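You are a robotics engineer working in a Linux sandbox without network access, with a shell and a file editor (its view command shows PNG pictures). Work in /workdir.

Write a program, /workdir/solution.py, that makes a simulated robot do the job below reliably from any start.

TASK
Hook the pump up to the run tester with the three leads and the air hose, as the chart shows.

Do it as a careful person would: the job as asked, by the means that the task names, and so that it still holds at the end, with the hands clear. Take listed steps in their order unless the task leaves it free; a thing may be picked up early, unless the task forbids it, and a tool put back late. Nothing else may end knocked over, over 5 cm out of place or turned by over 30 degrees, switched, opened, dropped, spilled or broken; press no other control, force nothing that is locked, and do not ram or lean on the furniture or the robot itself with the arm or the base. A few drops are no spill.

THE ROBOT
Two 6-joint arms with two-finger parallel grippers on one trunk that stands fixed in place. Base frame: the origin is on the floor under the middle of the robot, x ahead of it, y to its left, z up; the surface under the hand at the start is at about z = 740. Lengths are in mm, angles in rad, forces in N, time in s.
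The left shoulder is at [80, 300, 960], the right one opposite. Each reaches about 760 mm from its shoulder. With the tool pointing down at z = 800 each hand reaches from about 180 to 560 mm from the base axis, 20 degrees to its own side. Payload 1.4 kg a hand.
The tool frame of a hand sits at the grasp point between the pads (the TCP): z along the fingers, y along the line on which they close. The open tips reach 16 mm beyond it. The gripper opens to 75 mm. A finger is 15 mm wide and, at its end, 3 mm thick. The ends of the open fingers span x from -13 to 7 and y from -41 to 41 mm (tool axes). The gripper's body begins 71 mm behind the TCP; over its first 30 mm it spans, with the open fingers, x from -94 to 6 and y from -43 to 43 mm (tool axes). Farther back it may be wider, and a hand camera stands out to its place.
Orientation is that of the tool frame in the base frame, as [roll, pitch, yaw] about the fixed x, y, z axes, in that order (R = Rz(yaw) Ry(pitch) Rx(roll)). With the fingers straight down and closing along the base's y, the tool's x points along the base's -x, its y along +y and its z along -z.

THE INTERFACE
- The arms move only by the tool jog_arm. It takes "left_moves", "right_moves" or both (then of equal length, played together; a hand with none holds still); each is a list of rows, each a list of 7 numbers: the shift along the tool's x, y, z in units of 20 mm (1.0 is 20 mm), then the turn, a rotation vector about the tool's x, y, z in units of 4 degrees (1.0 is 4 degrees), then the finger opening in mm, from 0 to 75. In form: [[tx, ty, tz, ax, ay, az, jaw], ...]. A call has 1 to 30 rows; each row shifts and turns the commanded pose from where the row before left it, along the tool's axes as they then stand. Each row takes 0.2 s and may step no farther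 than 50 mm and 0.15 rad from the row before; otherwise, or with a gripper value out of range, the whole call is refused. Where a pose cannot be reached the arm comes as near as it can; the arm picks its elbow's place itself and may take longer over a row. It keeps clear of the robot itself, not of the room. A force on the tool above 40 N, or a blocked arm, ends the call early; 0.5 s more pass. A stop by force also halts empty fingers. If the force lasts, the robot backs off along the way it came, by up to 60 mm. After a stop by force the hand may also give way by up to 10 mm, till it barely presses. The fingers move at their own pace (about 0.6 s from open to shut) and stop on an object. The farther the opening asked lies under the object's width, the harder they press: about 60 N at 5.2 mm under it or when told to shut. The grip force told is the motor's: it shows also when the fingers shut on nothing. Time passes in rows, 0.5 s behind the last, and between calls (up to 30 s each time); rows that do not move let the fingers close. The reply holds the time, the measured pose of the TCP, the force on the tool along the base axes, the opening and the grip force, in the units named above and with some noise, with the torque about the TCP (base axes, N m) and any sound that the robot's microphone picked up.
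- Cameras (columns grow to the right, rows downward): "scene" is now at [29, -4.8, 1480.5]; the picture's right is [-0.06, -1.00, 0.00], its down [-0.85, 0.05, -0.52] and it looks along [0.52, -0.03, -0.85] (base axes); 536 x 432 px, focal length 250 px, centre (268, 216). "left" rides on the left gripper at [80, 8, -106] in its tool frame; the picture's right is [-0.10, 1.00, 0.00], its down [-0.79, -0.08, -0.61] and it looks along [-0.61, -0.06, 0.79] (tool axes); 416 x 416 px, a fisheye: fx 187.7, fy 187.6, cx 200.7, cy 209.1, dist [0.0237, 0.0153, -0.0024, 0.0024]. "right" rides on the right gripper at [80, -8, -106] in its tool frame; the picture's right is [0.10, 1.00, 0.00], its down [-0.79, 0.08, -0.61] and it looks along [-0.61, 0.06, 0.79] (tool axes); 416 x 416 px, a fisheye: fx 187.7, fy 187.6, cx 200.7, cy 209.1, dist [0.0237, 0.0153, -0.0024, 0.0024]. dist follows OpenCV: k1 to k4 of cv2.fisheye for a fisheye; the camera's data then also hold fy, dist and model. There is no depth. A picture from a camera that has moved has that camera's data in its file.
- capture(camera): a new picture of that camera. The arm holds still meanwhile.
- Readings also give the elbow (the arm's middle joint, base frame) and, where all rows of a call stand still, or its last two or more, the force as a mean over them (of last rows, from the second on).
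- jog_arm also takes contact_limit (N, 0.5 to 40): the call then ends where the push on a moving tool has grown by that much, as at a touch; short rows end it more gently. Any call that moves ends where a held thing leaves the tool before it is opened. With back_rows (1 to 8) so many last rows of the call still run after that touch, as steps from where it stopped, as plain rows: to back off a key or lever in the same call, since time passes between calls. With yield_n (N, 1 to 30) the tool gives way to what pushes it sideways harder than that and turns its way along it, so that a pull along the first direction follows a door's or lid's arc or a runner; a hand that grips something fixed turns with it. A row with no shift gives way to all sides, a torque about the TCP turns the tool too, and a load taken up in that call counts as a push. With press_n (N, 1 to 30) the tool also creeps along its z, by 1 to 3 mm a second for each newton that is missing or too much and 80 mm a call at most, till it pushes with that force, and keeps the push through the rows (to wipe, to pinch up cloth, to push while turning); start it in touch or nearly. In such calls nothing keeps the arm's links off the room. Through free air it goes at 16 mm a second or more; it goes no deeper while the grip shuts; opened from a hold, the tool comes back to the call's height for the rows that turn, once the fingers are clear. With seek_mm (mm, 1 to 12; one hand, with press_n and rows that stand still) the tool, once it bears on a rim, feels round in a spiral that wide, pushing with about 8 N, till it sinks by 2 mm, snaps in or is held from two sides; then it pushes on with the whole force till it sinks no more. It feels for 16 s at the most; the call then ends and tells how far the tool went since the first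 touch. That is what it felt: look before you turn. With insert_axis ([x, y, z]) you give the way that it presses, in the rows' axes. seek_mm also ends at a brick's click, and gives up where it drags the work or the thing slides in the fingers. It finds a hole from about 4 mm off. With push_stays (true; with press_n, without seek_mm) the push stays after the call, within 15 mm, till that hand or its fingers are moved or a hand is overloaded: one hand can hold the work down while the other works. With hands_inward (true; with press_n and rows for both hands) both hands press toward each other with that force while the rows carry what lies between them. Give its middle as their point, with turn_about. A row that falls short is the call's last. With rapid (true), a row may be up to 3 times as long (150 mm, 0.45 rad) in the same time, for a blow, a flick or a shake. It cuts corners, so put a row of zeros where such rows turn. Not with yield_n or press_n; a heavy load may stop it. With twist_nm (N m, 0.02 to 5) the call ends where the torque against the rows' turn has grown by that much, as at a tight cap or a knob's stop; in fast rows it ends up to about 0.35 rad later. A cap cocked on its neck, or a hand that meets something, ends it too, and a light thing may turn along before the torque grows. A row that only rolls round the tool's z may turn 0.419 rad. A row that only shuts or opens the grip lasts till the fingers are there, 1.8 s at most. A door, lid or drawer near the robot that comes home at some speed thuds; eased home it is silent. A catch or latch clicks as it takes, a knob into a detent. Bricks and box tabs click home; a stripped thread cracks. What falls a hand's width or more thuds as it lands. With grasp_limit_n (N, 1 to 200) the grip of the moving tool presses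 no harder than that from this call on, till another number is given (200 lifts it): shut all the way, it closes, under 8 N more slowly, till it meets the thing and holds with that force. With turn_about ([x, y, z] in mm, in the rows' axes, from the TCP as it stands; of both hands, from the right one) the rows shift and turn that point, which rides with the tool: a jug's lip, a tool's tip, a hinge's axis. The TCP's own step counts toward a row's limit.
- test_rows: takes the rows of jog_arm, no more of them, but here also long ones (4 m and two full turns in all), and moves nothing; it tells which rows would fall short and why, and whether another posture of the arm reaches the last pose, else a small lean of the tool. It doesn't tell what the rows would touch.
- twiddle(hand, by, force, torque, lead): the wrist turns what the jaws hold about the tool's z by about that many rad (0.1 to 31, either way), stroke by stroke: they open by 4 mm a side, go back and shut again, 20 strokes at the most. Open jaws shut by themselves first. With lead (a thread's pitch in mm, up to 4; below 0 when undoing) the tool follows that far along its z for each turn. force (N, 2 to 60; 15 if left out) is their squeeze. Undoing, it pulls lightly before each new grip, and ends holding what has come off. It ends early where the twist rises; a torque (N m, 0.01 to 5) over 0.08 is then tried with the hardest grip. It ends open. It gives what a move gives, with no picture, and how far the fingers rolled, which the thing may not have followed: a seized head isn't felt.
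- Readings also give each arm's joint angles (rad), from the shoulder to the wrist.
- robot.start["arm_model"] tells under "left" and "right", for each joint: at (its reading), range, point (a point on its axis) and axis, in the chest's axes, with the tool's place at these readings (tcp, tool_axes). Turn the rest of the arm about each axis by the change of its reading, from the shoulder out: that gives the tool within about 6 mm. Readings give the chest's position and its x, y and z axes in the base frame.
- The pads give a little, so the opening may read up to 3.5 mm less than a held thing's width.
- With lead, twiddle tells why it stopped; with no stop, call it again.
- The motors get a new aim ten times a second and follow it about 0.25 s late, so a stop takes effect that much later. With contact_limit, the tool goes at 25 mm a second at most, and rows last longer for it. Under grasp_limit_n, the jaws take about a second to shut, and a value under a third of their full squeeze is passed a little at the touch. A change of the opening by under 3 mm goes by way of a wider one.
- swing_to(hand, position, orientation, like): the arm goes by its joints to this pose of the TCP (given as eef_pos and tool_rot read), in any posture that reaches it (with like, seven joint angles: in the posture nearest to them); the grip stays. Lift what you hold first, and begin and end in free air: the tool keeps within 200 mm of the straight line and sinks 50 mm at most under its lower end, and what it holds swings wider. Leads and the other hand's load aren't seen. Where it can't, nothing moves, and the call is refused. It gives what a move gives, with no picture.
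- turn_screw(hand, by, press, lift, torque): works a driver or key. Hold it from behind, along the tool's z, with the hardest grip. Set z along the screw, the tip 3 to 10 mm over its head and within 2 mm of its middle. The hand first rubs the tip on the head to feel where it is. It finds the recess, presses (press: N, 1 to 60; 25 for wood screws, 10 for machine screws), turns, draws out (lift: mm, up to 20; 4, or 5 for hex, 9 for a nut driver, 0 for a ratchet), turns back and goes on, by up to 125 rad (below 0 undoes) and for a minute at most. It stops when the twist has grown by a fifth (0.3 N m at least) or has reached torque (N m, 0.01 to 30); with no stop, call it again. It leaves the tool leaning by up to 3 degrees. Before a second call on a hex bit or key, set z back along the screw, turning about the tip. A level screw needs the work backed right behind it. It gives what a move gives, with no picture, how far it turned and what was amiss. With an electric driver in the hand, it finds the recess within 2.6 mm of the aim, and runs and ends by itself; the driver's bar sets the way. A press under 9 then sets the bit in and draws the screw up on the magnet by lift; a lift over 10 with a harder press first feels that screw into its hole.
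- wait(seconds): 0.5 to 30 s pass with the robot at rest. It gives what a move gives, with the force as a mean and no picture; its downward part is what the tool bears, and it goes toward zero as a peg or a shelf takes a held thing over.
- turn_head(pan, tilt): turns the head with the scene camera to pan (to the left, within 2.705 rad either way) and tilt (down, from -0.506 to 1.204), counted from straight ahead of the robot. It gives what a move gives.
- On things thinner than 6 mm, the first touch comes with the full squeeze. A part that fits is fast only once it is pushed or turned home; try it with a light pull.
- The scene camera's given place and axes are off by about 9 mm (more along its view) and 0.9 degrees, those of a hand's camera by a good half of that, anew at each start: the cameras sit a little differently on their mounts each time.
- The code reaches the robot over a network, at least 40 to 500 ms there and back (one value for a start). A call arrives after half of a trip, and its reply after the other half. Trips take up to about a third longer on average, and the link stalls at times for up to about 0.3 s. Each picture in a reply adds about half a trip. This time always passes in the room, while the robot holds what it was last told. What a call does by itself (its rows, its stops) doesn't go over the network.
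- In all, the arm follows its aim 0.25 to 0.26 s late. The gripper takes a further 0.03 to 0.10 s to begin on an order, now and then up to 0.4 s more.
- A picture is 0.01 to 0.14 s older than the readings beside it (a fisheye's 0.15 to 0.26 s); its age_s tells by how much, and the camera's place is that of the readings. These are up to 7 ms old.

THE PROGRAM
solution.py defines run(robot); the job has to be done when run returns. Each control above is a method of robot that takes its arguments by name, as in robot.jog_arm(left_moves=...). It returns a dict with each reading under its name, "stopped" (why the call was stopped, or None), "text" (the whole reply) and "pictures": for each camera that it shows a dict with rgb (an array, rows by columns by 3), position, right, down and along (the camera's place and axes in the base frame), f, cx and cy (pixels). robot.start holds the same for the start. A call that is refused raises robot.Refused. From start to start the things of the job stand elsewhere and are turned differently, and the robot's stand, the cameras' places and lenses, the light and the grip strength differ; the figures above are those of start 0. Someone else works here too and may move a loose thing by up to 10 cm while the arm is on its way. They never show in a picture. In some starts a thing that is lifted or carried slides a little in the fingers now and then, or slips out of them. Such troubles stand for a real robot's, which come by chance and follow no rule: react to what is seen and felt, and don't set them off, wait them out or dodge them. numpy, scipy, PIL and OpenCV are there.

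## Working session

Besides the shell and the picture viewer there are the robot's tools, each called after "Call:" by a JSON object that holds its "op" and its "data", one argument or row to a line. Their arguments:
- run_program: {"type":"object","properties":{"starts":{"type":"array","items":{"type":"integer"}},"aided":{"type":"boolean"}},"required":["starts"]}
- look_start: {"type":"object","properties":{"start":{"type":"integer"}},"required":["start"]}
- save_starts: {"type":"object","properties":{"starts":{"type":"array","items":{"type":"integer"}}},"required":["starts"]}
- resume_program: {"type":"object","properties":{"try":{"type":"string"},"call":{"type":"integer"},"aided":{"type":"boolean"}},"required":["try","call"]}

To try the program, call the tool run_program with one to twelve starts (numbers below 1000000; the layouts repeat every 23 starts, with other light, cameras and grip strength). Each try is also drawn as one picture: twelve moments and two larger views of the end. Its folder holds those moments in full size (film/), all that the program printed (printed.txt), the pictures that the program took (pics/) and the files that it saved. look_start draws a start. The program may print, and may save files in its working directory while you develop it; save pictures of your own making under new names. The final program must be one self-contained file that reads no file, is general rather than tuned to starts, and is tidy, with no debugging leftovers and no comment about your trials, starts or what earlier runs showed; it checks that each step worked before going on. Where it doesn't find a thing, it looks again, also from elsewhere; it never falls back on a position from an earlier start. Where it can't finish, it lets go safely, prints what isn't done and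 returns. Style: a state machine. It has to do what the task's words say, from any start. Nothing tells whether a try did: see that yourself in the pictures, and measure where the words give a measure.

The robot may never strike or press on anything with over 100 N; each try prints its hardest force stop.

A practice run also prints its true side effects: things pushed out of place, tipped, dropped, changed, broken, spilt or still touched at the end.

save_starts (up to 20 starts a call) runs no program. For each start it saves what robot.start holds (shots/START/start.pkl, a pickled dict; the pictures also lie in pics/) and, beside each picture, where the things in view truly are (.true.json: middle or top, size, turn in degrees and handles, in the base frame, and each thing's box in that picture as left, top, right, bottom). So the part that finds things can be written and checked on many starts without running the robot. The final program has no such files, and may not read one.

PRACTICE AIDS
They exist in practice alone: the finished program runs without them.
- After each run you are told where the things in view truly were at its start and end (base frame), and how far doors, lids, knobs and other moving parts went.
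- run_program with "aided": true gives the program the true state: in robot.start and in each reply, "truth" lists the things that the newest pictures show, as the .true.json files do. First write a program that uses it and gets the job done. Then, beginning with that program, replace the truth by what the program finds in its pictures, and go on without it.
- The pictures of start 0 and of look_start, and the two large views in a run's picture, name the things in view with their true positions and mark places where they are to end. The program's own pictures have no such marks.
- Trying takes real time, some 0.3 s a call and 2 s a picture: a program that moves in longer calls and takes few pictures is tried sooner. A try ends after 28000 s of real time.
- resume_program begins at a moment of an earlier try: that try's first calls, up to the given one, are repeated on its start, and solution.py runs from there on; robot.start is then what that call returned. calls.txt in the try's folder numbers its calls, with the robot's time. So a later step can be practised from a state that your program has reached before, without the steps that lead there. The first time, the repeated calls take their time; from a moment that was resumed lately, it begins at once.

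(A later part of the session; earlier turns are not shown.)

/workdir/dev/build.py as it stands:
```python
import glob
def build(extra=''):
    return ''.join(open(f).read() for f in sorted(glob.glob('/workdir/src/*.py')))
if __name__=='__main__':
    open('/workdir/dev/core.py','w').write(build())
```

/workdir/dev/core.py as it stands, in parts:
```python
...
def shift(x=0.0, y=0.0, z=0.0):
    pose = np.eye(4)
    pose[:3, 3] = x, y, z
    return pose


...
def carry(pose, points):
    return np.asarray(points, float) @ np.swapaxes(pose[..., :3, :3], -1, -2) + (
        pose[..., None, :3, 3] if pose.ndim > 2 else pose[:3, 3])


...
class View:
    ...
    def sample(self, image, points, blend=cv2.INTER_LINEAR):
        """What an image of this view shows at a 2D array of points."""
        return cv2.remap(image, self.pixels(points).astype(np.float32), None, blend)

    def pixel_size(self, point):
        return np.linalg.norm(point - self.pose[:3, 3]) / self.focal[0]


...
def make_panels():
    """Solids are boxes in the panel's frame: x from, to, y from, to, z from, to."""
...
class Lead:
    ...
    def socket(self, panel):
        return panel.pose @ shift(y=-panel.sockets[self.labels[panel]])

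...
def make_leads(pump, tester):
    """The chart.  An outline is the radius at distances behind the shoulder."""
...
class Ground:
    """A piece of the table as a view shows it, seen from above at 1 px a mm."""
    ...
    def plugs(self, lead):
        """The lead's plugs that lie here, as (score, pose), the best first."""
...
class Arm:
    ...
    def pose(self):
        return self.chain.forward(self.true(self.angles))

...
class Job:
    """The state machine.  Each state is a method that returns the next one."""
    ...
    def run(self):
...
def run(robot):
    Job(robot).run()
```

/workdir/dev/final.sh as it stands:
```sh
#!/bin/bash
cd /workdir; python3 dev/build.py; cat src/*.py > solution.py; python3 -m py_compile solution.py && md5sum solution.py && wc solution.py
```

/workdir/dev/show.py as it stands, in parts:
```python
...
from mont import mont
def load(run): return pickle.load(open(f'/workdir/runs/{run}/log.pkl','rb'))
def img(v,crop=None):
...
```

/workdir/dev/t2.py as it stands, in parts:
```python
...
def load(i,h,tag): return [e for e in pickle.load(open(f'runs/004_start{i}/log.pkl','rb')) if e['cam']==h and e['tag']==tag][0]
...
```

Call:
{"op": "run_program", "data": {
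  "starts": [81,88,82,5,8,33,35,36,7,16,15,20],
  "aided": true
}}

```text
start 81: the program ran to its end; ended at 1045 s after 374 calls; force stops 0; side effects: none; picture: runs/032_start81/film.png
truly, at the start (base frame, mm): red test lead middle [455.0, 469.0, 743.0]; red plug middle [356.0, 360.0, 746.0], turned -36.0 degrees; red plug middle [397.0, 343.0, 746.0], turned -34.0 degrees; blue test lead middle [380.0, -179.0, 743.0]; blue plug middle [383.0, -36.0, 746.0], turned -10.0 degrees; blue plug middle [427.0, -44.0, 746.0], turned -10.0 degrees; purple test lead middle [552.0, 535.0, 743.0]; purple plug middle [575.0, 394.0, 746.0], turned 14.0 degrees; yellow air hose middle [546.0, -274.0, 744.0]; hose plug middle [463.0, -157.0, 747.0], turned 26.0 degrees; hose plug middle [503.0, -138.0, 747.0], turned 26.0 degrees; finished twin pump middle [587.0, 222.0, 859.0], turned -90.0 degrees
truly, at the end (base frame, mm): red test lead middle [455.0, 469.0, 743.0]; red plug middle [356.0, 360.0, 746.0], turned -36.0 degrees; blue test lead middle [380.0, -187.0, 743.0]; blue plug middle [377.0, -52.0, 746.0], turned -8.0 degrees; blue plug middle [427.0, -44.0, 746.0], turned -11.0 degrees; purple test lead middle [552.0, 535.0, 743.0]; purple plug middle [575.0, 394.0, 746.0], turned 14.0 degrees; purple plug middle [618.0, 408.0, 746.0], turned 20.0 degrees; yellow air hose middle [456.0, 13.0, 787.0]; hose plug middle [518.0, -137.0, 802.0], turned 88.0 degrees; hose plug middle [519.0, 184.0, 802.0], turned 91.0 degrees; head gasket middle [455.0, -820.0, 758.0], turned -90.0 degrees
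real 691 t 1045 calls 374 pics 59 plugged [0, 0, 0, 2] setbacks [999, 999, 999, 3] rounds 15

start 88: the program ran to its end; ended at 715 s after 276 calls; force stops 0; side effects: none; picture: runs/032_start88/film.png
truly, at the start (base frame, mm): red test lead middle [399.0, 230.0, 743.0]; red plug middle [335.0, 102.0, 746.0], turned -18.0 degrees; red plug middle [377.0, 89.0, 746.0], turned -18.0 degrees; blue test lead middle [447.0, -222.0, 743.0]; blue plug middle [348.0, -118.0, 746.0], turned 36.0 degrees; blue plug middle [384.0, -93.0, 746.0], turned 35.0 degrees; purple test lead middle [499.0, 217.0, 743.0]; purple plug middle [459.0, 79.0, 746.0], turned -7.0 degrees; purple plug middle [502.0, 74.0, 746.0], turned -7.0 degrees; yellow air hose middle [490.0, -289.0, 746.0]; hose plug middle [472.0, -147.0, 748.0], turned -7.0 degrees; hose plug middle [517.0, -148.0, 747.0], turned 0.0 degrees; finished twin pump middle [587.0, 122.0, 859.0], turned -90.0 degrees
truly, at the end (base frame, mm): red test lead middle [399.0, 229.0, 743.0]; red plug middle [335.0, 102.0, 746.0], turned -18.0 degrees; red plug middle [379.0, 87.0, 746.0], turned -14.0 degrees; blue test lead middle [447.0, -222.0, 743.0]; blue plug middle [348.0, -118.0, 746.0], turned 35.0 degrees; blue plug middle [384.0, -93.0, 746.0], turned 34.0 degrees; purple test lead middle [499.0, 217.0, 743.0]; purple plug middle [459.0, 79.0, 746.0], turned -7.0 degrees; purple plug middle [502.0, 74.0, 746.0], turned -7.0 degrees; yellow air hose middle [441.0, -68.0, 791.0]; hose plug middle [518.0, -237.0, 802.0], turned -91.0 degrees; hose plug middle [519.0, 84.0, 801.0], turned -91.0 degrees
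real 499 t 715 calls 276 pics 53 plugged [0, 0, 0, 2] setbacks [999, 999, 999, 2] rounds 13

start 82: the program ran to its end; ended at 252 s after 114 calls; force stops 0; side effects: none; picture: runs/032_start82/film.png
truly, at the start (base frame, mm): red test lead middle [345.0, 427.0, 743.0]; red plug middle [315.0, 287.0, 746.0], turned -3.0 degrees; red plug middle [358.0, 285.0, 746.0], turned -3.0 degrees; blue test lead middle [364.0, -247.0, 743.0]; blue plug middle [376.0, -105.0, 746.0], turned -14.0 degrees; blue plug middle [418.0, -115.0, 746.0], turned -14.0 degrees; purple test lead middle [591.0, 575.0, 743.0]; purple plug middle [504.0, 462.0, 746.0], turned -29.0 degrees; purple plug middle [543.0, 441.0, 746.0], turned -28.0 degrees; yellow air hose middle [491.0, -279.0, 744.0]; hose plug middle [469.0, -138.0, 747.0], turned 0.0 degrees; hose plug middle [513.0, -138.0, 747.0], turned 0.0 degrees; finished twin pump middle [587.0, 272.0, 859.0], turned -90.0 degrees
truly, at the end (base frame, mm): red test lead middle [345.0, 427.0, 743.0]; red plug middle [315.0, 287.0, 746.0], turned -3.0 degrees; red plug middle [358.0, 285.0, 746.0], turned -3.0 degrees; blue test lead middle [364.0, -247.0, 743.0]; blue plug middle [376.0, -105.0, 746.0], turned -14.0 degrees; blue plug middle [419.0, -115.0, 746.0], turned -14.0 degrees; purple test lead middle [591.0, 575.0, 743.0]; purple plug middle [504.0, 462.0, 746.0], turned -29.0 degrees; purple plug middle [543.0, 441.0, 746.0], turned -28.0 degrees; yellow air hose middle [443.0, 72.0, 782.0]; hose plug middle [519.0, 233.0, 801.0], turned -86.0 degrees; hose plug middle [519.0, -87.0, 802.0], turned -92.0 degrees; head gasket middle [455.0, -770.0, 758.0], turned -90.0 degrees
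real 170 t 252 calls 114 pics 29 plugged [0, 0, 0, 2] setbacks [999, 999, 999, 0] rounds 3

start 5: the program ran to its end; ended at 708 s after 255 calls; force stops 0; side effects: none; picture: runs/032_start5/film.png
truly, at the start (base frame, mm): red test lead middle [363.0, 390.0, 743.0]; red plug middle [359.0, 246.0, 746.0], turned 7.0 degrees; red plug middle [403.0, 253.0, 746.0], turned 8.0 degrees; blue test lead middle [505.0, -187.0, 743.0]; blue plug middle [477.0, -47.0, 746.0], turned 2.0 degrees; blue plug middle [521.0, -45.0, 746.0], turned 2.0 degrees; purple test lead middle [392.0, 481.0, 744.0]; purple plug middle [447.0, 349.0, 746.0], turned 25.0 degrees; purple plug middle [484.0, 372.0, 746.0], turned 33.0 degrees; yellow air hose middle [417.0, -166.0, 744.0]; hose plug middle [339.0, -47.0, 747.0], turned 26.0 degrees; hose plug middle [379.0, -27.0, 747.0], turned 25.0 degrees; finished twin pump middle [587.0, 222.0, 859.0], turned -90.0 degrees
truly, at the end (base frame, mm): red test lead middle [363.0, 390.0, 743.0]; red plug middle [359.0, 246.0, 746.0], turned 7.0 degrees; red plug middle [403.0, 253.0, 746.0], turned 8.0 degrees; blue test lead middle [505.0, -187.0, 743.0]; blue plug middle [477.0, -47.0, 746.0], turned 2.0 degrees; blue plug middle [521.0, -45.0, 746.0], turned 2.0 degrees; purple test lead middle [392.0, 481.0, 744.0]; purple plug middle [447.0, 349.0, 746.0], turned 25.0 degrees; purple plug middle [484.0, 372.0, 746.0], turned 33.0 degrees; yellow air hose middle [457.0, 32.0, 787.0]; hose plug middle [519.0, -137.0, 802.0], turned -91.0 degrees; hose plug middle [519.0, 184.0, 802.0], turned 92.0 degrees
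real 454 t 708 calls 255 pics 55 plugged [0, 0, 0, 2] setbacks [999, 999, 999, 3] rounds 12

start 8: the program ran to its end; ended at 849 s after 311 calls; force stops 1, the hardest at 40 N; side effects: none; picture: runs/032_start8/film.png
truly, at the start (base frame, mm): red test lead middle [318.0, 233.0, 743.0]; red plug middle [365.0, 98.0, 746.0], turned 28.0 degrees; red plug middle [404.0, 118.0, 746.0], turned 28.0 degrees; blue test lead middle [338.0, -288.0, 743.0]; blue plug middle [237.0, -187.0, 746.0], turned 36.0 degrees; blue plug middle [272.0, -161.0, 746.0], turned 36.0 degrees; purple test lead middle [391.0, 395.0, 743.0]; purple plug middle [372.0, 253.0, 746.0], turned 1.0 degrees; purple plug middle [416.0, 254.0, 746.0], turned 1.0 degrees; yellow air hose middle [438.0, -213.0, 744.0]; hose plug middle [349.0, -102.0, 747.0], turned 30.0 degrees; hose plug middle [387.0, -80.0, 747.0], turned 30.0 degrees; finished twin pump middle [537.0, 172.0, 859.0], turned -90.0 degrees
truly, at the end (base frame, mm): red test lead middle [318.0, 232.0, 744.0]; red plug middle [366.0, 97.0, 747.0], turned 13.0 degrees; red plug middle [404.0, 118.0, 746.0], turned 28.0 degrees; blue test lead middle [340.0, -289.0, 743.0]; blue plug middle [237.0, -192.0, 746.0], turned 43.0 degrees; blue plug middle [272.0, -160.0, 746.0], turned 35.0 degrees; purple test lead middle [391.0, 395.0, 743.0]; purple plug middle [372.0, 253.0, 746.0], turned 1.0 degrees; purple plug middle [416.0, 254.0, 746.0], turned 1.0 degrees; yellow air hose middle [363.0, -28.0, 772.0]; hose plug middle [469.0, 133.0, 801.0], turned -84.0 degrees; hose plug middle [469.0, -187.0, 802.0], turned -89.0 degrees
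real 561 t 849 calls 311 pics 51 plugged [0, 0, 0, 2] setbacks [999, 999, 999, 0] rounds 11

start 33: the program ran to its end; ended at 953 s after 340 calls; force stops 0; side effects: none; picture: runs/032_start33/film.png
truly, at the start (base frame, mm): red test lead middle [415.0, 393.0, 743.0]; red plug middle [321.0, 285.0, 746.0], turned -32.0 degrees; red plug middle [359.0, 262.0, 746.0], turned -32.0 degrees; blue test lead middle [395.0, -230.0, 743.0]; blue plug middle [453.0, -100.0, 746.0], turned -28.0 degrees; blue plug middle [490.0, -123.0, 746.0], turned -34.0 degrees; purple test lead middle [479.0, 273.0, 743.0]; purple plug middle [443.0, 141.0, 746.0], turned -19.0 degrees; purple plug middle [484.0, 127.0, 746.0], turned -19.0 degrees; yellow air hose middle [371.0, -194.0, 746.0]; hose plug middle [329.0, -57.0, 747.0], turned 9.0 degrees; hose plug middle [373.0, -51.0, 747.0], turned 9.0 degrees
truly, at the end (base frame, mm): red test lead middle [415.0, 393.0, 743.0]; red plug middle [321.0, 285.0, 746.0], turned -32.0 degrees; red plug middle [359.0, 262.0, 746.0], turned -32.0 degrees; blue test lead middle [398.0, -233.0, 743.0]; blue plug middle [454.0, -100.0, 746.0], turned -31.0 degrees; blue plug middle [506.0, -136.0, 746.0], turned -37.0 degrees; purple test lead middle [479.0, 273.0, 743.0]; purple plug middle [443.0, 141.0, 746.0], turned -19.0 degrees; purple plug middle [484.0, 127.0, 746.0], turned -19.0 degrees; yellow air hose middle [475.0, 4.0, 796.0]; hose plug middle [518.0, -187.0, 802.0], turned -92.0 degrees; hose plug middle [519.0, 133.0, 802.0], turned 91.0 degrees
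real 627 t 953 calls 340 pics 63 plugged [0, 0, 0, 2] setbacks [999, 999, 999, 8] rounds 17

start 35: the program ran to its end; ended at 1000 s after 364 calls; force stops 0; side effects: none; picture: runs/032_start35/film.png
truly, at the start (base frame, mm): red test lead middle [455.0, 469.0, 743.0]; red plug middle [356.0, 360.0, 746.0], turned -36.0 degrees; red plug middle [397.0, 343.0, 746.0], turned -34.0 degrees; blue test lead middle [380.0, -179.0, 743.0]; blue plug middle [383.0, -36.0, 746.0], turned -10.0 degrees; blue plug middle [427.0, -44.0, 746.0], turned -10.0 degrees; purple test lead middle [552.0, 535.0, 743.0]; purple plug middle [575.0, 394.0, 746.0], turned 14.0 degrees; purple plug middle [618.0, 408.0, 746.0], turned 20.0 degrees; yellow air hose middle [546.0, -274.0, 744.0]; hose plug middle [463.0, -157.0, 747.0], turned 26.0 degrees; hose plug middle [503.0, -138.0, 747.0], turned 26.0 degrees
truly, at the end (base frame, mm): red test lead middle [455.0, 469.0, 743.0]; red plug middle [356.0, 360.0, 746.0], turned -36.0 degrees; red plug middle [397.0, 343.0, 746.0], turned -34.0 degrees; blue test lead middle [381.0, -180.0, 743.0]; blue plug middle [390.0, -39.0, 746.0], turned -9.0 degrees; blue plug middle [430.0, -45.0, 746.0], turned -13.0 degrees; purple test lead middle [552.0, 535.0, 743.0]; purple plug middle [575.0, 394.0, 746.0], turned 14.0 degrees; purple plug middle [618.0, 408.0, 746.0], turned 20.0 degrees; yellow air hose middle [471.0, 28.0, 790.0]; hose plug middle [518.0, -137.0, 802.0], turned 89.0 degrees; hose plug middle [518.0, 183.0, 802.0], turned -86.0 degrees; head gasket middle [455.0, -820.0, 758.0], turned -90.0 degrees
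real 643 t 1000 calls 364 pics 62 plugged [0, 0, 0, 2] setbacks [999, 999, 999, 4] rounds 16

start 36: the program ran to its end; ended at 969 s after 341 calls; force stops 0; side effects: none; picture: runs/032_start36/film.png
truly, at the start (base frame, mm): red test lead middle [345.0, 427.0, 743.0]; red plug middle [315.0, 287.0, 746.0], turned -3.0 degrees; red plug middle [358.0, 285.0, 746.0], turned -3.0 degrees; blue test lead middle [364.0, -247.0, 743.0]; blue plug middle [376.0, -105.0, 746.0], turned -14.0 degrees; blue plug middle [418.0, -115.0, 746.0], turned -14.0 degrees; purple test lead middle [591.0, 575.0, 743.0]; purple plug middle [504.0, 462.0, 746.0], turned -29.0 degrees; purple plug middle [543.0, 441.0, 746.0], turned -28.0 degrees; yellow air hose middle [491.0, -279.0, 744.0]; hose plug middle [469.0, -138.0, 747.0], turned 0.0 degrees; hose plug middle [513.0, -138.0, 747.0], turned 0.0 degrees; finished twin pump middle [587.0, 272.0, 859.0], turned -90.0 degrees
truly, at the end (base frame, mm): red test lead middle [345.0, 427.0, 743.0]; red plug middle [315.0, 287.0, 746.0], turned -3.0 degrees; red plug middle [358.0, 285.0, 746.0], turned -3.0 degrees; blue test lead middle [363.0, -250.0, 743.0]; blue plug middle [382.0, -113.0, 746.0], turned -23.0 degrees; blue plug middle [420.0, -115.0, 746.0], turned -12.0 degrees; purple test lead middle [591.0, 575.0, 743.0]; purple plug middle [504.0, 462.0, 746.0], turned -29.0 degrees; purple plug middle [543.0, 441.0, 746.0], turned -28.0 degrees; yellow air hose middle [465.0, 83.0, 809.0]; hose plug middle [519.0, 233.0, 802.0], turned 92.0 degrees; hose plug middle [518.0, -87.0, 802.0], turned -93.0 degrees; head gasket middle [455.0, -770.0, 758.0], turned -90.0 degrees
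real 647 t 969 calls 341 pics 58 plugged [0, 0, 0, 2] setbacks [999, 999, 999, 3] rounds 16

start 7: the program ran to its end; ended at 856 s after 316 calls; force stops 0; side effects: none; picture: runs/032_start7/film.png
truly, at the start (base frame, mm): red test lead middle [357.0, 352.0, 743.0]; red plug middle [308.0, 217.0, 746.0], turned -11.0 degrees; red plug middle [352.0, 209.0, 746.0], turned -11.0 degrees; blue test lead middle [222.0, -190.0, 733.0]; blue plug middle [261.0, -53.0, 746.0], turned -28.0 degrees; blue plug middle [300.0, -74.0, 746.0], turned -28.0 degrees; purple test lead middle [546.0, 463.0, 743.0]; purple plug middle [447.0, 358.0, 746.0], turned -35.0 degrees; purple plug middle [484.0, 334.0, 746.0], turned -34.0 degrees; yellow air hose middle [512.0, -223.0, 744.0]; hose plug middle [464.0, -89.0, 747.0], turned 11.0 degrees; hose plug middle [508.0, -80.0, 747.0], turned 11.0 degrees; finished twin pump middle [587.0, 222.0, 859.0], turned -90.0 degrees
truly, at the end (base frame, mm): red test lead middle [357.0, 352.0, 743.0]; red plug middle [308.0, 217.0, 746.0], turned -11.0 degrees; red plug middle [352.0, 209.0, 746.0], turned -11.0 degrees; blue test lead middle [218.0, -192.0, 732.0]; blue plug middle [261.0, -53.0, 746.0], turned -28.0 degrees; blue plug middle [277.0, -73.0, 746.0], turned -14.0 degrees; purple test lead middle [546.0, 463.0, 743.0]; purple plug middle [447.0, 358.0, 746.0], turned -35.0 degrees; purple plug middle [484.0, 334.0, 746.0], turned -34.0 degrees; yellow air hose middle [447.0, 26.0, 784.0]; hose plug middle [518.0, -137.0, 802.0], turned -91.0 degrees; hose plug middle [519.0, 183.0, 801.0], turned -89.0 degrees
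real 543 t 856 calls 316 pics 54 plugged [0, 0, 0, 2] setbacks [999, 999, 999, 1] rounds 11

start 16: the program ran to its end; ended at 1233 s after 445 calls; force stops 1, the hardest at 40 N; side effects: none; picture: runs/032_start16/film.png
truly, at the start (base frame, mm): red test lead middle [327.0, 405.0, 743.0]; red plug middle [263.0, 277.0, 746.0], turned -18.0 degrees; red plug middle [305.0, 264.0, 746.0], turned -18.0 degrees; blue test lead middle [316.0, -236.0, 743.0]; blue plug middle [219.0, -130.0, 746.0], turned 28.0 degrees; blue plug middle [257.0, -106.0, 746.0], turned 33.0 degrees; purple test lead middle [398.0, 500.0, 743.0]; purple plug middle [426.0, 360.0, 746.0], turned 16.0 degrees; purple plug middle [468.0, 375.0, 746.0], turned 22.0 degrees; yellow air hose middle [319.0, -181.0, 746.0]; hose plug middle [336.0, -40.0, 747.0], turned -18.0 degrees; hose plug middle [380.0, -51.0, 747.0], turned -15.0 degrees; finished twin pump middle [537.0, 222.0, 859.0], turned -90.0 degrees
truly, at the end (base frame, mm): red test lead middle [326.0, 403.0, 743.0]; red plug middle [263.0, 277.0, 746.0], turned -18.0 degrees; red plug middle [304.0, 259.0, 746.0], turned -16.0 degrees; blue test lead middle [314.0, -235.0, 743.0]; blue plug middle [219.0, -130.0, 746.0], turned 29.0 degrees; blue plug middle [258.0, -101.0, 746.0], turned 35.0 degrees; purple test lead middle [398.0, 500.0, 743.0]; purple plug middle [426.0, 360.0, 746.0], turned 16.0 degrees; purple plug middle [468.0, 375.0, 746.0], turned 22.0 degrees; yellow air hose middle [425.0, 39.0, 777.0]; hose plug middle [468.0, -137.0, 802.0], turned 69.0 degrees; hose plug middle [469.0, 183.0, 803.0], turned 153.0 degrees; finished twin pump middle [538.0, 222.0, 859.0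], turned -90.0 degrees; hook-up chart middle [776.0, 116.0, 948.0], turned -87.0 degrees; head gasket middle [405.0, -820.0, 758.0], turned -90.0 degrees
real 813 t 1233 calls 445 pics 72 plugged [0, 0, 0, 2] setbacks [999, 999, 999, 4] rounds 19

start 15: the program ran to its end; ended at 929 s after 340 calls; force stops 0; side effects: none; picture: runs/032_start15/film.png
truly, at the start (base frame, mm): red test lead middle [387.0, 350.0, 743.0]; red plug middle [305.0, 233.0, 746.0], turned -26.0 degrees; red plug middle [344.0, 214.0, 746.0], turned -26.0 degrees; blue test lead middle [400.0, -326.0, 743.0]; blue plug middle [381.0, -184.0, 746.0], turned -1.0 degrees; blue plug middle [425.0, -185.0, 746.0], turned -1.0 degrees; purple test lead middle [513.0, 420.0, 743.0]; purple plug middle [432.0, 302.0, 746.0], turned -26.0 degrees; purple plug middle [472.0, 283.0, 746.0], turned -26.0 degrees; yellow air hose middle [343.0, -172.0, 744.0]; hose plug middle [318.0, -31.0, 747.0], turned 1.0 degrees; hose plug middle [363.0, -30.0, 747.0], turned 1.0 degrees; finished twin pump middle [587.0, 222.0, 859.0], turned -90.0 degrees
truly, at the end (base frame, mm): red test lead middle [387.0, 350.0, 743.0]; red plug middle [305.0, 233.0, 746.0], turned -26.0 degrees; red plug middle [344.0, 214.0, 746.0], turned -26.0 degrees; blue test lead middle [401.0, -326.0, 743.0]; blue plug middle [389.0, -185.0, 746.0], turned -3.0 degrees; blue plug middle [425.0, -185.0, 746.0], turned -1.0 degrees; purple test lead middle [513.0, 420.0, 743.0]; purple plug middle [432.0, 302.0, 746.0], turned -26.0 degrees; purple plug middle [472.0, 283.0, 746.0], turned -26.0 degrees; yellow air hose middle [433.0, 19.0, 781.0]; hose plug middle [518.0, -138.0, 802.0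], turned -88.0 degrees; hose plug middle [519.0, 184.0, 802.0], turned -91.0 degrees; head gasket middle [455.0, -820.0, 758.0], turned -90.0 degrees
real 608 t 929 calls 340 pics 59 plugged [0, 0, 0, 2] setbacks [999, 999, 999, 4] rounds 16

start 20: the program ran to its end; ended at 763 s after 274 calls; force stops 0; side effects: none; picture: runs/032_start20/film.png
truly, at the start (base frame, mm): red test lead middle [316.0, 288.0, 743.0]; red plug middle [316.0, 145.0, 746.0], turned 9.0 degrees; red plug middle [359.0, 152.0, 746.0], turned 9.0 degrees; blue test lead middle [470.0, -291.0, 743.0]; blue plug middle [407.0, -162.0, 746.0], turned 18.0 degrees; blue plug middle [449.0, -149.0, 746.0], turned 17.0 degrees; purple test lead middle [445.0, 484.0, 743.0]; purple plug middle [483.0, 346.0, 746.0], turned 24.0 degrees; purple plug middle [523.0, 363.0, 746.0], turned 24.0 degrees; yellow air hose middle [424.0, -211.0, 745.0]; hose plug middle [351.0, -88.0, 747.0], turned 22.0 degrees; hose plug middle [391.0, -71.0, 747.0], turned 22.0 degrees; finished twin pump middle [537.0, 172.0, 859.0], turned -90.0 degrees
truly, at the end (base frame, mm): red test lead middle [316.0, 288.0, 743.0]; red plug middle [316.0, 145.0, 746.0], turned 9.0 degrees; red plug middle [359.0, 152.0, 746.0], turned 9.0 degrees; blue test lead middle [469.0, -290.0, 743.0]; blue plug middle [449.0, -149.0, 746.0], turned 17.0 degrees; purple test lead middle [445.0, 484.0, 743.0]; purple plug middle [483.0, 346.0, 746.0], turned 24.0 degrees; purple plug middle [523.0, 363.0, 746.0], turned 24.0 degrees; yellow air hose middle [389.0, -25.0, 776.0]; hose plug middle [469.0, -187.0, 802.0], turned -92.0 degrees; hose plug middle [469.0, 134.0, 802.0], turned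 -91.0 degrees
real 504 t 763 calls 274 pics 49 plugged [0, 0, 0, 2] setbacks [999, 999, 999, 0] rounds 12
```

```bash
cd /workdir && dev/final.sh; python3 dev/brief.py 032 | cut -c1-170 | sed 's/ hose / /' | head -220; ls -la runs/032*/log.pkl | awk '{print $5}' | paste -sd' '
```

```text
69ef12b59207f78b2328c15583d1d829  solution.py
 1564  9018 82725 solution.py
##### 032_start15
#58 plug R-5 (303,-19,92)>FLOW o13 OK15
#82 move R38 (346,-18,94) l0>(394,35,-30) o14
#100 move L40 (397,41,12) l25>(394,-70,-100) o15
#118 move L42 (440,-22,-6)>(422,175,-70) o14
#140 move R75 (426,255,85)>(478,105,30) !! pick: the fingers shut to 0.0 mm
#158 move R39 (402,188,-139) l-49>(422,35,-100) o14
#177 move R37 (447,66,174) l-49>(394,70,-100) o14
#196 move R36 (400,85,-161) l-49>(394,140,-100) o13
#216 move R103 (406,165,-148) l-25>(394,0,-60) !! pick: the fingers came down on something
#228 move R148 (406,165,-148) l-25>(394,0,-60) !! pick: the fingers came down on something
#240 pull R203 (393,103,36) l25>(366,0,36) o4
#258 pull L200 (336,11,21) l0>(310,-105,21) o4
#276 move R159 (365,-53,180) l-49>(366,0,-60) o14 <left the tool> !! lay_down: stopped in row 1 (right hand): the held thing left PUT_DOWN
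#294 move L97 (399,-49,-136) l0>(394,0,-60) o14
#312 plug L-6 (393,4,-69)>OUT o14 OK15
#339 !! Not done: the red lead is not in U1. !! Not done: the red lead is not in LINE. !! Not done: the blue lead is not in U2. !! Not done: the blue lead is not in NEUTR
##### 032_start16
#58 plug R-5 (345,-32,73)>FLOW o13 OK15
#80 move L32 (388,-41,79) l0>(394,35,70) o14
#98 move L32 (394,26,70) l0>(394,105,70) o14
#117 move L67 (395,100,71) l20>(394,210,-70) o14 !! lay_down: the cable is caught PUT_DOWN
#140 move L47 (378,263,-24)>(394,175,-70) <passed its limit> o14
#155 move L69 (395,180,-71) l0>(394,105,-100) o14
#172 move L137 (392,107,-101) l0>(338,70,40) o14
#191 move L71 (289,67,62) l-25>(338,0,120) !! pick: the fingers shut to 0.1 mm
#205 pull R92 (244,1,73) l0>(366,0,73) o4
#221 move R60 (332,35,-171) l0>(394,70,-30) o14
#239 pull L132 (340,133,48) l-25>(366,0,48) o4
#257 pull R93 (345,65,171) l-25>(338,-140,171) o4
#275 pull R100 (284,-65,161) l0>(478,-350,161) o5 !! lay_down: the cable is caught PUT_DOWN
#301 move R37 (508,-404,-65) l0>(394,-245,-60) o14
#320 pull R205 (421,-291,37) l25>(366,-70,37) o5
#342 pull R96 (330,-3,107) l0>(338,105,107) o4
#359 move R86 (288,45,96) l25>(422,35,-30) o14
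#380 move R140 (367,104,94) l25>(394,-210,-60) !! pick: the fingers shut to 5.0 mm
#394 plug L-6 (414,42,15)>OUT o14 miss0(-2,1,1) miss0(-2,1,3) OK18 !! time cap !! real 813 t 1233 calls 445 pics 72 plugged [0, 0, 0, 2] setbacks [999, 999, 999, 4] 
##### 032_start20
#57 move R37 (359,-73,113) l25>(394,35,60) o14
#73 plug R-6 (392,29,62)>FLOW o13 OK15
#98 move L42 (419,-49,55) l0>(394,0,30) o14
#117 move L72 (385,5,67) l-25>(338,70,120) o14
#136 move L34 (339,65,99) l-25>(394,35,100) o14
#154 move R107 (396,32,80) l25>(422,-350,-70) o14
#175 move R41 (405,-312,-76) l0>(394,-385,-70) o14
#191 move R93 (400,-303,-79) l0>(422,-350,70) o14
#209 move R49 (310,-312,12) l0>(450,-420,-70) o14
#226 move R43 (443,-401,-40) l0>(478,-420,30) o14
#245 plug R3 (448,-414,46)>OUT o14 OK15
#272 !! Not done: the red lead is not in U1. !! Not done: the red lead is not in LINE. !! Not done: the blue lead is not in U2. !! Not done: the blue lead is not in NEUTR
##### 032_start33
#58 plug R-6 (321,-43,100)>FLOW o14 OK15
#82 move L53 (363,-39,93) l-25>(394,-70,-130) o14
#101 move R51 (413,-36,-126) l-25>(394,35,-60) o15
#124 move L43 (380,27,-115) l25>(394,-70,-60) o14
#143 move L119 (402,-70,-16) l25>(394,70,-70) o14 !! lay_down: the cable is caught PUT_DOWN
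#165 move R45 (328,81,154) l0>(394,-70,100) !! pick: the fingers shut to 0.9 mm
#179 !! inspect: no plug of the air hose lies here hose (462,-162,138) L
#185 move R90 (332,73,161) l0>(394,-70,100) !! pick: the fingers shut to 0.9 mm
#201 move R132 (328,71,163) l0>(394,0,-60) !! pick: the fingers shut to 1.0 mm
#215 move R177 (324,73,160) l0>(394,0,-60) !! pick: the fingers shut to 1.3 mm
#229 move R222 (330,66,168) l0>(394,0,-60) !! pick: the fingers shut to 0.9 mm
#243 pull L92 (324,96,166) l0>(282,-70,166) o5
#261 move R44 (317,-16,69)>(478,-35,-30) o13
#279 pull R229 (492,-58,32)>(478,-385,32) o4 !! lay_down: the cable is caught PUT_DOWN
#299 pull R96 (397,-105,82) l25>(310,-35,82) o5
#316 plug L-5 (367,-110,-39)>OUT o13 OK15
#339 !! Not done: the red lead is not in U1. !! Not done: the red lead is not in LINE. !! Not done: the blue lead is not in U2. !! Not done: the blue lead is not in NEUTR
##### 032_start35
#58 move R106 (488,-126,117) l-20>(478,-350,30) o14
#75 plug R-5 (474,-223,80)>FLOW o14 OK15
#99 move R121 (478,-328,14) l0>(422,140,-40) o14
#119 move L46 (417,161,-42)>(450,70,-70) o15
#137 move L74 (429,65,-101) l25>(450,175,-30) o14
#156 move L88 (439,192,-31)>(422,140,-70) o14
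#173 move R108 (412,137,-89) l-49>(394,105,150) o14
#193 !! inspect: no plug of the air hose lies here hose (420,-31,-101) L
#199 pull L119 (409,-5,59) l25>(310,70,59) o3 !! lay_down: the cable is caught PUT_DOWN
#220 pull L205 (433,63,72) l-25>(338,0,72) o4
#236 pull L120 (391,47,76) l0>(394,105,76) o4
#260 move L122 (388,-16,-83)>(450,140,-30) !! pick: the fingers shut to 5.1 mm
#281 move R110 (409,-127,166) l-25>(394,175,-30) !! pick: the fingers shut to 1.7 mm
#295 move R37 (364,28,91) l25>(450,105,30) o14
#313 plug L-7 (417,89,41)>OUT o14 miss0(-5,5,-6) REGRIP OK22
#363 !! Not done: the red lead is not in U1. !! Not done: the red lead is not in LINE. !! Not done: the blue lead is not in U2. !! Not done: the blue lead is not in NEUTR
##### 032_start36
#54 plug R22 (506,-122,91)>FLOW o13 OK15
#76 move L80 (481,-161,-55)>(394,35,-100) o14
#94 move L32 (357,113,43) l25>(422,175,30) o14
#111 move L32 (424,171,15) l25>(422,245,30) o14
#128 move L82 (426,208,11) l25>(394,35,40) o15
#145 move L34 (381,41,62) l0>(394,140,0) o14
#161 move L31 (387,145,24) l25>(450,140,30) o14
#177 move L36 (449,134,6) l25>(394,0,40) o14
#195 move R83 (369,11,106) l25>(450,140,30) o14
#214 plug L-8 (453,128,7)>OUT o14 z-3.5/p-14 !! measure: the plug sits too far askew aside(394,35,-60)
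#236 plug L-8 (386,61,42)>OUT o13 z-3.2/p-12 !! measure: the plug sits too far askew aside(422,-35,-60)
#255 pull R207 (399,84,94) l25>(282,-105,94) o4 !! lay_down: the arm fell short PUT_DOWN
#274 move R40 (354,-50,130) l0>(422,70,-30) o14
#294 move R37 (276,-11,72) l0>(394,70,0) o14
#311 plug L37 (400,67,1)>OUT o14 OK18
#340 !! Not done: the red lead is not in U1. !! Not done: the red lead is not in LINE. !! Not done: the blue lead is not in U2. !! Not done: the blue lead is not in NEUTR
##### 032_start5
#56 plug R-5 (343,-25,119)>FLOW o14 OK12
#80 move R31 (382,-8,109) l0>(422,35,100) o14
#96 move R37 (423,30,93) l25>(478,70,0) o14
#116 !! inspect: no plug of the air hose lies here hose (475,-129,-18) L
#122 move R33 (476,71,43) l25>(450,140,30) o14
#141 move R60 (454,148,57) l25>(394,-105,120) o14
#162 move R69 (297,-171,-159) l0>(338,-315,-160) !! pick: the fingers shut to 4.7 mm
#176 move R39 (412,-99,-90) l0>(394,-210,150) o14
#194 move R37 (428,-190,-129) l-25>(394,-105,-60) o14
#212 !! inspect: no plug of the air hose lies here hose (471,-143,17) R
#218 SEARCH plug L-7 (382,-109,-52)>OUT o14 OK18
#254 !! Not done: the red lead is not in U1. !! Not done: the red lead is not in LINE. !! Not done: the blue lead is not in U2. !! Not done: the blue lead is not in NEUTR
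##### 032_start7
#58 move L99 (504,-72,102) l-49>(422,0,60) o14
#80 plug R-5 (480,-80,30)>FLOW o14 OK15
#106 move L37 (405,-25,81) l-49>(394,70,120) o15
#123 move R38 (409,62,78) l25>(450,140,30) o14
#142 move L63 (443,140,70) l25>(422,-70,-100) o14
#163 move L72 (469,-29,52) l-25>(394,-35,120) o14
#184 move R82 (382,-48,48) l0>(394,-105,120) o15
#202 pull R201 (351,-160,51) l0>(310,35,51) o5 !! lay_down: the cable is caught PUT_DOWN
#226 move R128 (470,-60,58)>(478,0,-30) o14
#251 plug L-6 (478,12,-6)>OUT o14 miss0(-9,4,-4) miss0(-9,3,-6) REGRIP OK15
#315 !! Not done: the red lead is not in U1. !! Not done: the red lead is not in LINE. !! Not done: the blue lead is not in U2. !! Not done: the blue lead is not in NEUTR
##### 032_start8
#57 move R39 (343,-100,119) l25>(422,0,30) o14
#73 plug R-7 (397,-74,63)>FLOW o14 OK15
#99 move L42 (415,-6,35) l25>(394,-140,-60) o14
#118 move L90 (430,-121,-17)>(394,-175,-60) o14
#136 move L45 (417,-177,-52)>(394,-70,-70) o14
#155 move L44 (411,-62,-26) l25>(394,-140,-70) o14
#173 move R81 (403,-131,-59) l20>(422,-70,-30) o14
#190 move L90 (432,-71,-24)>(422,0,-70) o13
#209 move R86 (434,6,-28)>(394,-70,70) o13
#229 plug R3 (398,-71,69)>OUT o14 miss0(14,-27,-21) <passed its limit> miss0(13,-27,-13) miss0(-2,-3,1) miss0(-9,-2,-11) OK15
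#309 !! Not done: the red lead is not in U1. !! Not done: the red lead is not in LINE. !! Not done: the blue lead is not in U2. !! Not done: the blue lead is not in NEUTR
##### 032_start81
#58 move R103 (488,-123,117) l-20>(478,-350,30) o14 <left the tool> !! lift: stopped in row 4 (right hand): the held thing left the PUT_DOWN
#71 move R129 (484,-129,119) l-20>(450,-350,30) o14
#91 plug R1 (479,-243,90)>FLOW o14 OK15
#117 pull R94 (300,-253,132) l0>(450,-385,132) o5
#133 move R60 (446,-398,-92) l0>(422,-245,120) o14
#151 move R47 (416,-271,92) l25>(450,35,0) o14
#167 move L76 (382,-7,66) l-49>(394,105,150) o14
#185 move L74 (417,76,40) l0>(338,140,120) o15
#202 pull R217 (389,10,78) l25>(478,-350,78) o5 !! lay_down: the cable is caught PUT_DOWN
#221 move L51 (368,-193,94) l-49>(394,35,-130) o14
#239 move R93 (410,103,150) l-25>(394,35,-60) o15 !! lift: the arm does not reach PUT_DOWN
#259 pull L117 (470,19,59) l20>(282,-35,59) o5
#277 move R43 (254,44,160) l0>(394,35,-30) <out of reach> o15
#297 plug L-7 (404,40,-3)>OUT o14 miss0(-7,4,-2) miss0(-6,4,-1) miss0(-9,5,-5) miss0(-9,4,-5) OK22
#373 !! Not done: the red lead is not in U1. !! Not done: the red lead is not in LINE. !! Not done: the blue lead is not in U2. !! Not done: the blue lead is not in NEUTR
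##### 032_start82
#54 plug R24 (507,-121,91)>FLOW o13 OK15
#78 plug L-8 (496,-162,-15)>OUT o14 REGRIP OK22
#113 !! Not done: the red lead is not in U1. !! Not done: the red lead is not in LINE. !! Not done: the blue lead is not in U2. !! Not done: the blue lead is not in NEUTR
##### 032_start88
#57 pull R310 (474,-166,87) l25>(394,0,87) o4
#72 plug R-8 (400,32,78)>FLOW o14 OK15
#97 !! inspect: no plug of the air hose lies here hose (481,-240,-12) R
#102 move R76 (513,-126,32)>(450,-70,70) o14
#120 move R76 (461,-70,67) l25>(338,0,120) o14
#138 move R35 (333,-3,107) l-20>(394,0,120) o14
#157 move R57 (401,-8,92) l0>(422,-315,-70) o14
#178 move R51 (415,-273,-74) l0>(394,-385,180) o14
#197 move R45 (417,-368,-130) l-25>(422,-420,130) o14
#213 move R88 (452,-362,-118) l0>(394,-420,-60) o14
#228 move R49 (382,-337,-147) l0>(394,0,-60) o14 !! lay_down: the cable is caught PUT_DOWN
#250 plug L-4 (377,54,5)>OUT o14 OK18
#275 !! Not done: the red lead is not in U1. !! Not done: the red lead is not in LINE. !! Not done: the blue lead is not in U2. !! Not done: the blue lead is not in NEUTR
44816519 54797409 36916160 47828855 46896322 44118179 41084611 40159786 38073752 44569086 20893681 39932307
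```

```bash
cd /workdir/dev && cat > t81.py <<'E'
"candidates of plugs in logged pictures, labelled by the truth"
from harness import *
import core,glob
from core import *
from multiprocessing import Pool
def grounds(run,tags=('inspect','search','survey'),all_leads=False):
    for e in pickle.load(open(f'/workdir/runs/{run}/log.pkl','rb')):
        if e['tag'] not in tags: continue
        v=e['view']; v.rgb=v.rgb.astype('f4'); v.free=v.free.astype('f4')
        panels=make_panels()
        for p,P in zip(panels,e['panels']): p.pose=P
        leads=make_leads(*panels)
        for l,pl in zip(leads,e['plugged']): l.plugged={panels[i] for i in pl}
        solids=[(p.pose,p.solids) for p in panels]+[(l.socket(p),[(-38,0,-8,8,-8,8)]) for l in leads for p in l.plugged]
        if e['who']=='scene': lo,hi=Job.TABLE_AREA
        else:
            c=v.pose[:3,3]+v.pose[:3,2]*0; lo,hi=c[:2]-300,c[:2]+300
        yield e,Ground(v,lo,hi,leads,solids),leads
def truths(e,lead):
    return [t for t in e['truth'] if 'plug' in t['name'] and lead.name.split()[0].replace('air','hose') in t['name']]
def one(run):
    out=[]
    for e,g,leads in grounds(run):
        lead=[l for l in leads if l.name==e['lead']][0] if not run.startswith('032') else leads[3]
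        T=truths(e,lead); eye=g.view.pose[:3,3]
        P=[eye+(np.array(t['centre'])-eye)*(747-eye[2])/(t['centre'][2]-eye[2]) for t in T]
        for s,p in g.plugs(lead):
            c=(p@shift(-6))[:3,3]; d=[np.linalg.norm((q-c)[:2]) for q in P]; k=int(np.argmin(d)) if d else None
            ac,al=np.mgrid[-30:30:0.5,-55:35:0.5]
            patch=np.clip(g.view.sample(g.view.rgb,carry(p,np.stack([al,-ac,0*al],-1)),cv2.INTER_CUBIC)*g.balance,0,255).astype('u1')
            out.append(dict(run=run,n=e['n'],who=e['who'],lead=lead.name,s=s,p=p,d=d[k] if d else 999,z=T[k]['centre'][2] if d else 0,patch=patch,size=g.view.pixel_size(c),off=np.linalg.norm((c-eye)[:2])/(eye[2]-747),eye=eye))
    return out
if __name__=='__main__':
    runs=[r.split('/')[-2] for a in sys.argv[2:] for r in sorted(glob.glob(f'/workdir/runs/{a}*/log.pkl'))]
    R=sum(Pool(2).map(one,runs,1),[]); pickle.dump(R,open(sys.argv[1],'wb')); print(len(R))
E
time python3 t81.py /tmp/c32.pkl 032
cat > t82.py <<'E'
import pickle,numpy as np,cv2,sys
R=pickle.load(open('/tmp/c32.pkl','rb'))
def mont(L,name,f=lambda r:'',cols=9):
    ims=[]
    for r in L:
        im=r['patch'].copy(); cv2.putText(im,f"{r['run'][9:]}#{r['n']} {r['s']:.2f} d{r['d']:.0f} {f(r)}",(2,11),0,0.38,(255,255,255)); ims.append(im)
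    ims+=[0*ims[0]]*(-len(ims)%cols)
    cv2.imwrite(f'/workdir/v/{name}.png',np.vstack([np.hstack(ims[i:i+cols]) for i in range(0,len(ims),cols)])[...,::-1])
if __name__=='__main__':
  for who in ('scene','hand'):
    S=[r for r in R if (r['who']=='scene')==(who=='scene')]
    for nm,L in (('true',[r for r in S if r['d']<12 and r['z']<790]),('socketed',[r for r in S if r['d']<25 and r['z']>=790]),('false',[r for r in S if r['d']>=12 and not(r['d']<25 and r['z']>=790)])):
        print(who,nm,len(L),np.histogram([r['s'] for r in L],np.arange(.45,1.11,.05))[0])
  H=[r for r in R if r['who']!='scene']
  mont(sorted([r for r in H if r['d']>=12 and r['s']>.55],key=lambda r:-r['s'])[:54],'a')
  mont(sorted([r for r in H if r['d']<12 and r['z']<790],key=lambda r:r['s'])[:45],'b')
E
python3 t82.py
```

```text
1948
scene true 86 [ 2  6  4  7  6 10 10  4 15 15  6  1  0]
scene socketed 0 [0 0 0 0 0 0 0 0 0 0 0 0 0]
scene false 1150 [256 339 212 135  77  57  23  13  12  15  11   0   0]
hand true 120 [ 0  3  0  4  3  6 16 13  6 13 20 27  9]
hand socketed 0 [0 0 0 0 0 0 0 0 0 0 0 0 0]
hand false 592 [209 142  94  56  24   9   8   4   6   4   8  20   8]
real	1m33.070s
user	2m58.732s
sys	0m2.403s
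```

View /workdir/v/a.png

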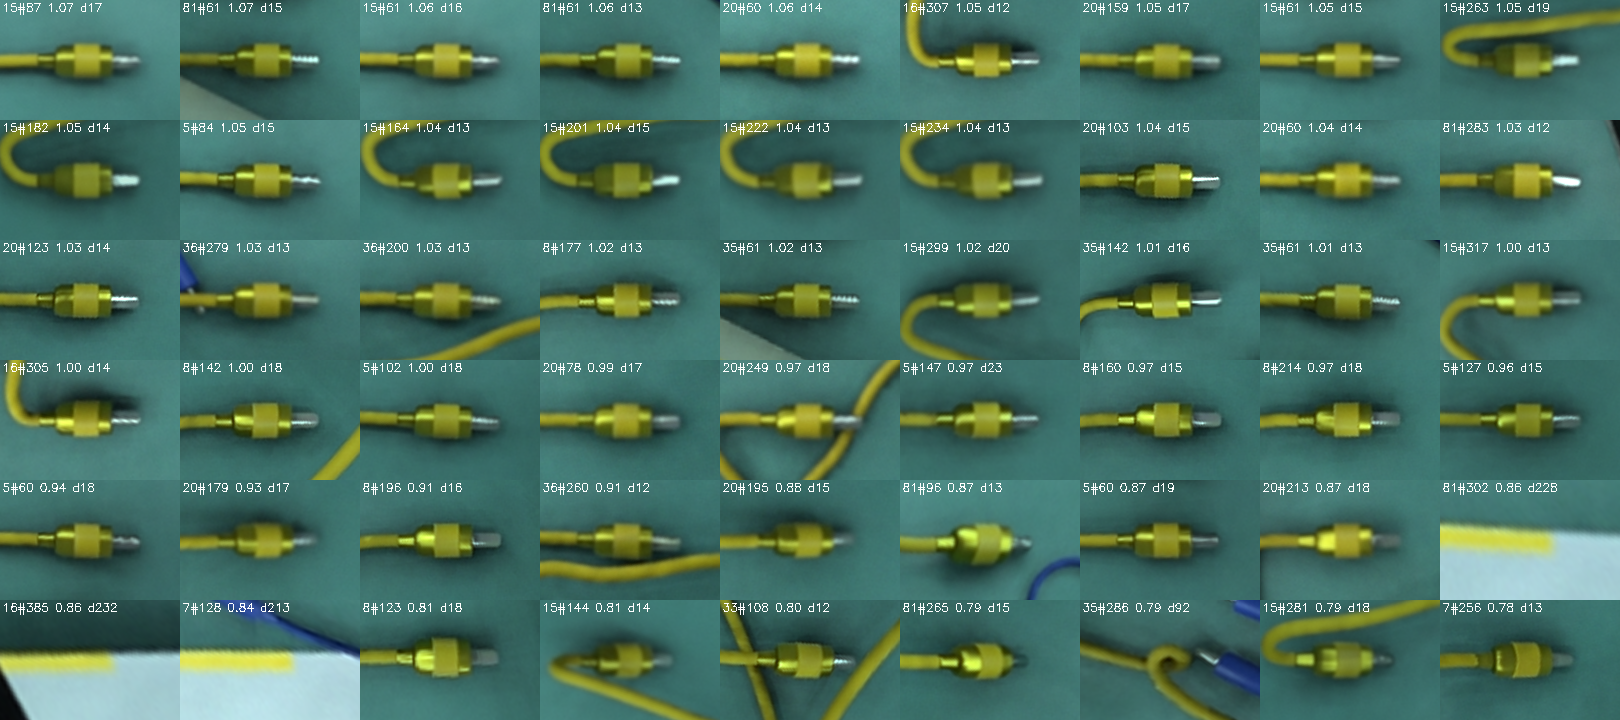

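View /workdir/v/b.png

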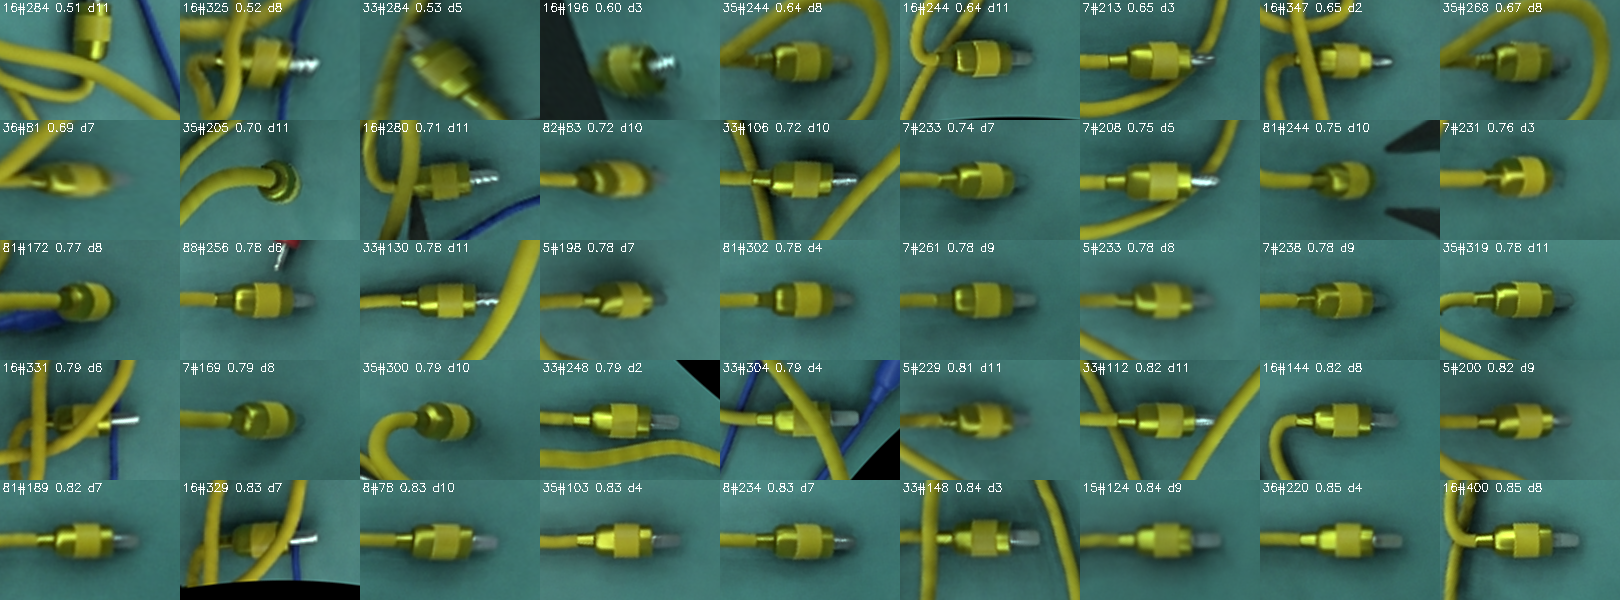

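```bash
cd /workdir/dev && sed -i "s/r\['d'\]<12/r['d']<25/g; s/r\['d'\]>=12/r['d']>=25/g" t82.py && python3 t82.py; grep -E "aim|plan|true d|pick:" ../runs/032_start33/out.txt | cut -c1-150 | sed -n 14,45p
```

```text
scene true 170 [ 4  9  6 12  9 22 21 13 26 30 17  1  0]
scene socketed 0 [0 0 0 0 0 0 0 0 0 0 0 0 0]
scene false 1066 [254 336 210 130  74  45  12   4   1   0   0   0   0]
hand true 183 [ 3  5  2  7  4  6 21 16 10 17 28 47 17]
hand socketed 0 [0 0 0 0 0 0 0 0 0 0 0 0 0]
hand false 529 [206 140  92  53  23   9   3   1   2   0   0   0   0]
  aim air hose [414.7 3.3 748.0 | 59.0 0.0 0.0] left
  plan move left cost 119 plug [402.3 -70.1 748.0 | -16.0 0.0 0.0] open 30 lean 25 gx -18.8 -> [394.0 70.0 748.0 | -70.0 0.0 0.0]
   true d [ 7.2 -6.2  0. ] z 748.0 yaw -113.0 tilt 93
  aim air hose [334.5 107.6 748.0 | 147.0 0.0 0.0] right
  plan move right cost 45 plug [328.0 81.4 748.0 | 154.0 0.0 0.0] open 30 lean 0 gx -12.0 -> [394.0 -70.0 748.0 | 100.0 0.0 0.0]
   true d [58.2 -7.1  1. ] z 749.0 yaw 71.0 tilt 98
pick: the fingers shut to 0.9 mm
  aim air hose [462.7 -162.0 748.0 | 138.0 0.0 0.0] left
  aim air hose [331.6 103.5 748.0 | 151.0 0.0 0.0] right
  plan move right cost 90 plug [332.5 73.3 748.0 | 161.0 0.0 0.0] open 30 lean 0 gx -12.0 -> [394.0 -70.0 748.0 | 100.0 0.0 0.0]
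   true d [52.2 -0.4  1. ] z 749.0 yaw 75.0 tilt 98
pick: the fingers shut to 0.9 mm
  aim air hose [328.4 97.6 748.0 | 157.0 0.0 0.0] right
  plan move right cost 132 plug [328.3 71.9 748.0 | 163.0 0.0 0.0] open 30 lean 0 gx -12.0 -> [394.0 0.0 748.0 | -60.0 0.0 0.0]
   true d [57.2  0.6  1. ] z 749.0 yaw 77.0 tilt 96
pick: the fingers shut to 1.0 mm
  aim air hose [329.0 95.0 748.0 | 159.0 0.0 0.0] right
  plan move right cost 177 plug [324.5 73.3 748.0 | 160.0 0.0 0.0] open 30 lean 0 gx -12.0 -> [394.0 0.0 748.0 | -60.0 0.0 0.0]
   true d [61.2  0.8  1. ] z 749.0 yaw 78.0 tilt 95
pick: the fingers shut to 1.3 mm
  aim air hose [326.9 94.5 748.0 | 159.0 0.0 0.0] right
  plan move right cost 222 plug [330.1 66.7 748.0 | 168.0 0.0 0.0] open 30 lean 0 gx -12.0 -> [394.0 0.0 748.0 | -60.0 0.0 0.0]
   true d [55.2  4.8  1. ] z 749.0 yaw 80.0 tilt 95
pick: the fingers shut to 0.9 mm
  aim air hose [328.5 90.4 748.0 | 160.0 0.0 0.0] left
  plan pull left cost 92 plug [324.3 96.9 743.5 | 166.2 0.0 0.0] open 23.0 lean 0 gx -12.0 -> [282.0 -70.0 743.5 | 166.2 0.0 0.0]
   true d [ 60.  -24.    5.5] z 749.0 yaw 84.0 tilt 96
  aim air hose [317.3 -17.7 748.0 | 66.0 0.0 0.0] right
  plan move right cost 44 plug [317.7 -16.8 748.0 | 69.0 0.0 0.0] open 30 lean 49 gx -24.1 -> [478.0 -35.0 748.0 | -30.0 0.0 0.0]
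   true d [ 8.6 -2.   0. ] z 748.0 yaw 157.0 tilt 93
  aim air hose [461.3 -160.3 748.0 | 133.0 0.0 0.0] right
  plan pull right cost 229 plug [492.1 -58.6 743.5 | 32.4 0.0 0.0] open 23.0 lean 49 gx -24.1 -> [478.0 -385.0 743.5 | 32.4 0.0 0.0]
```

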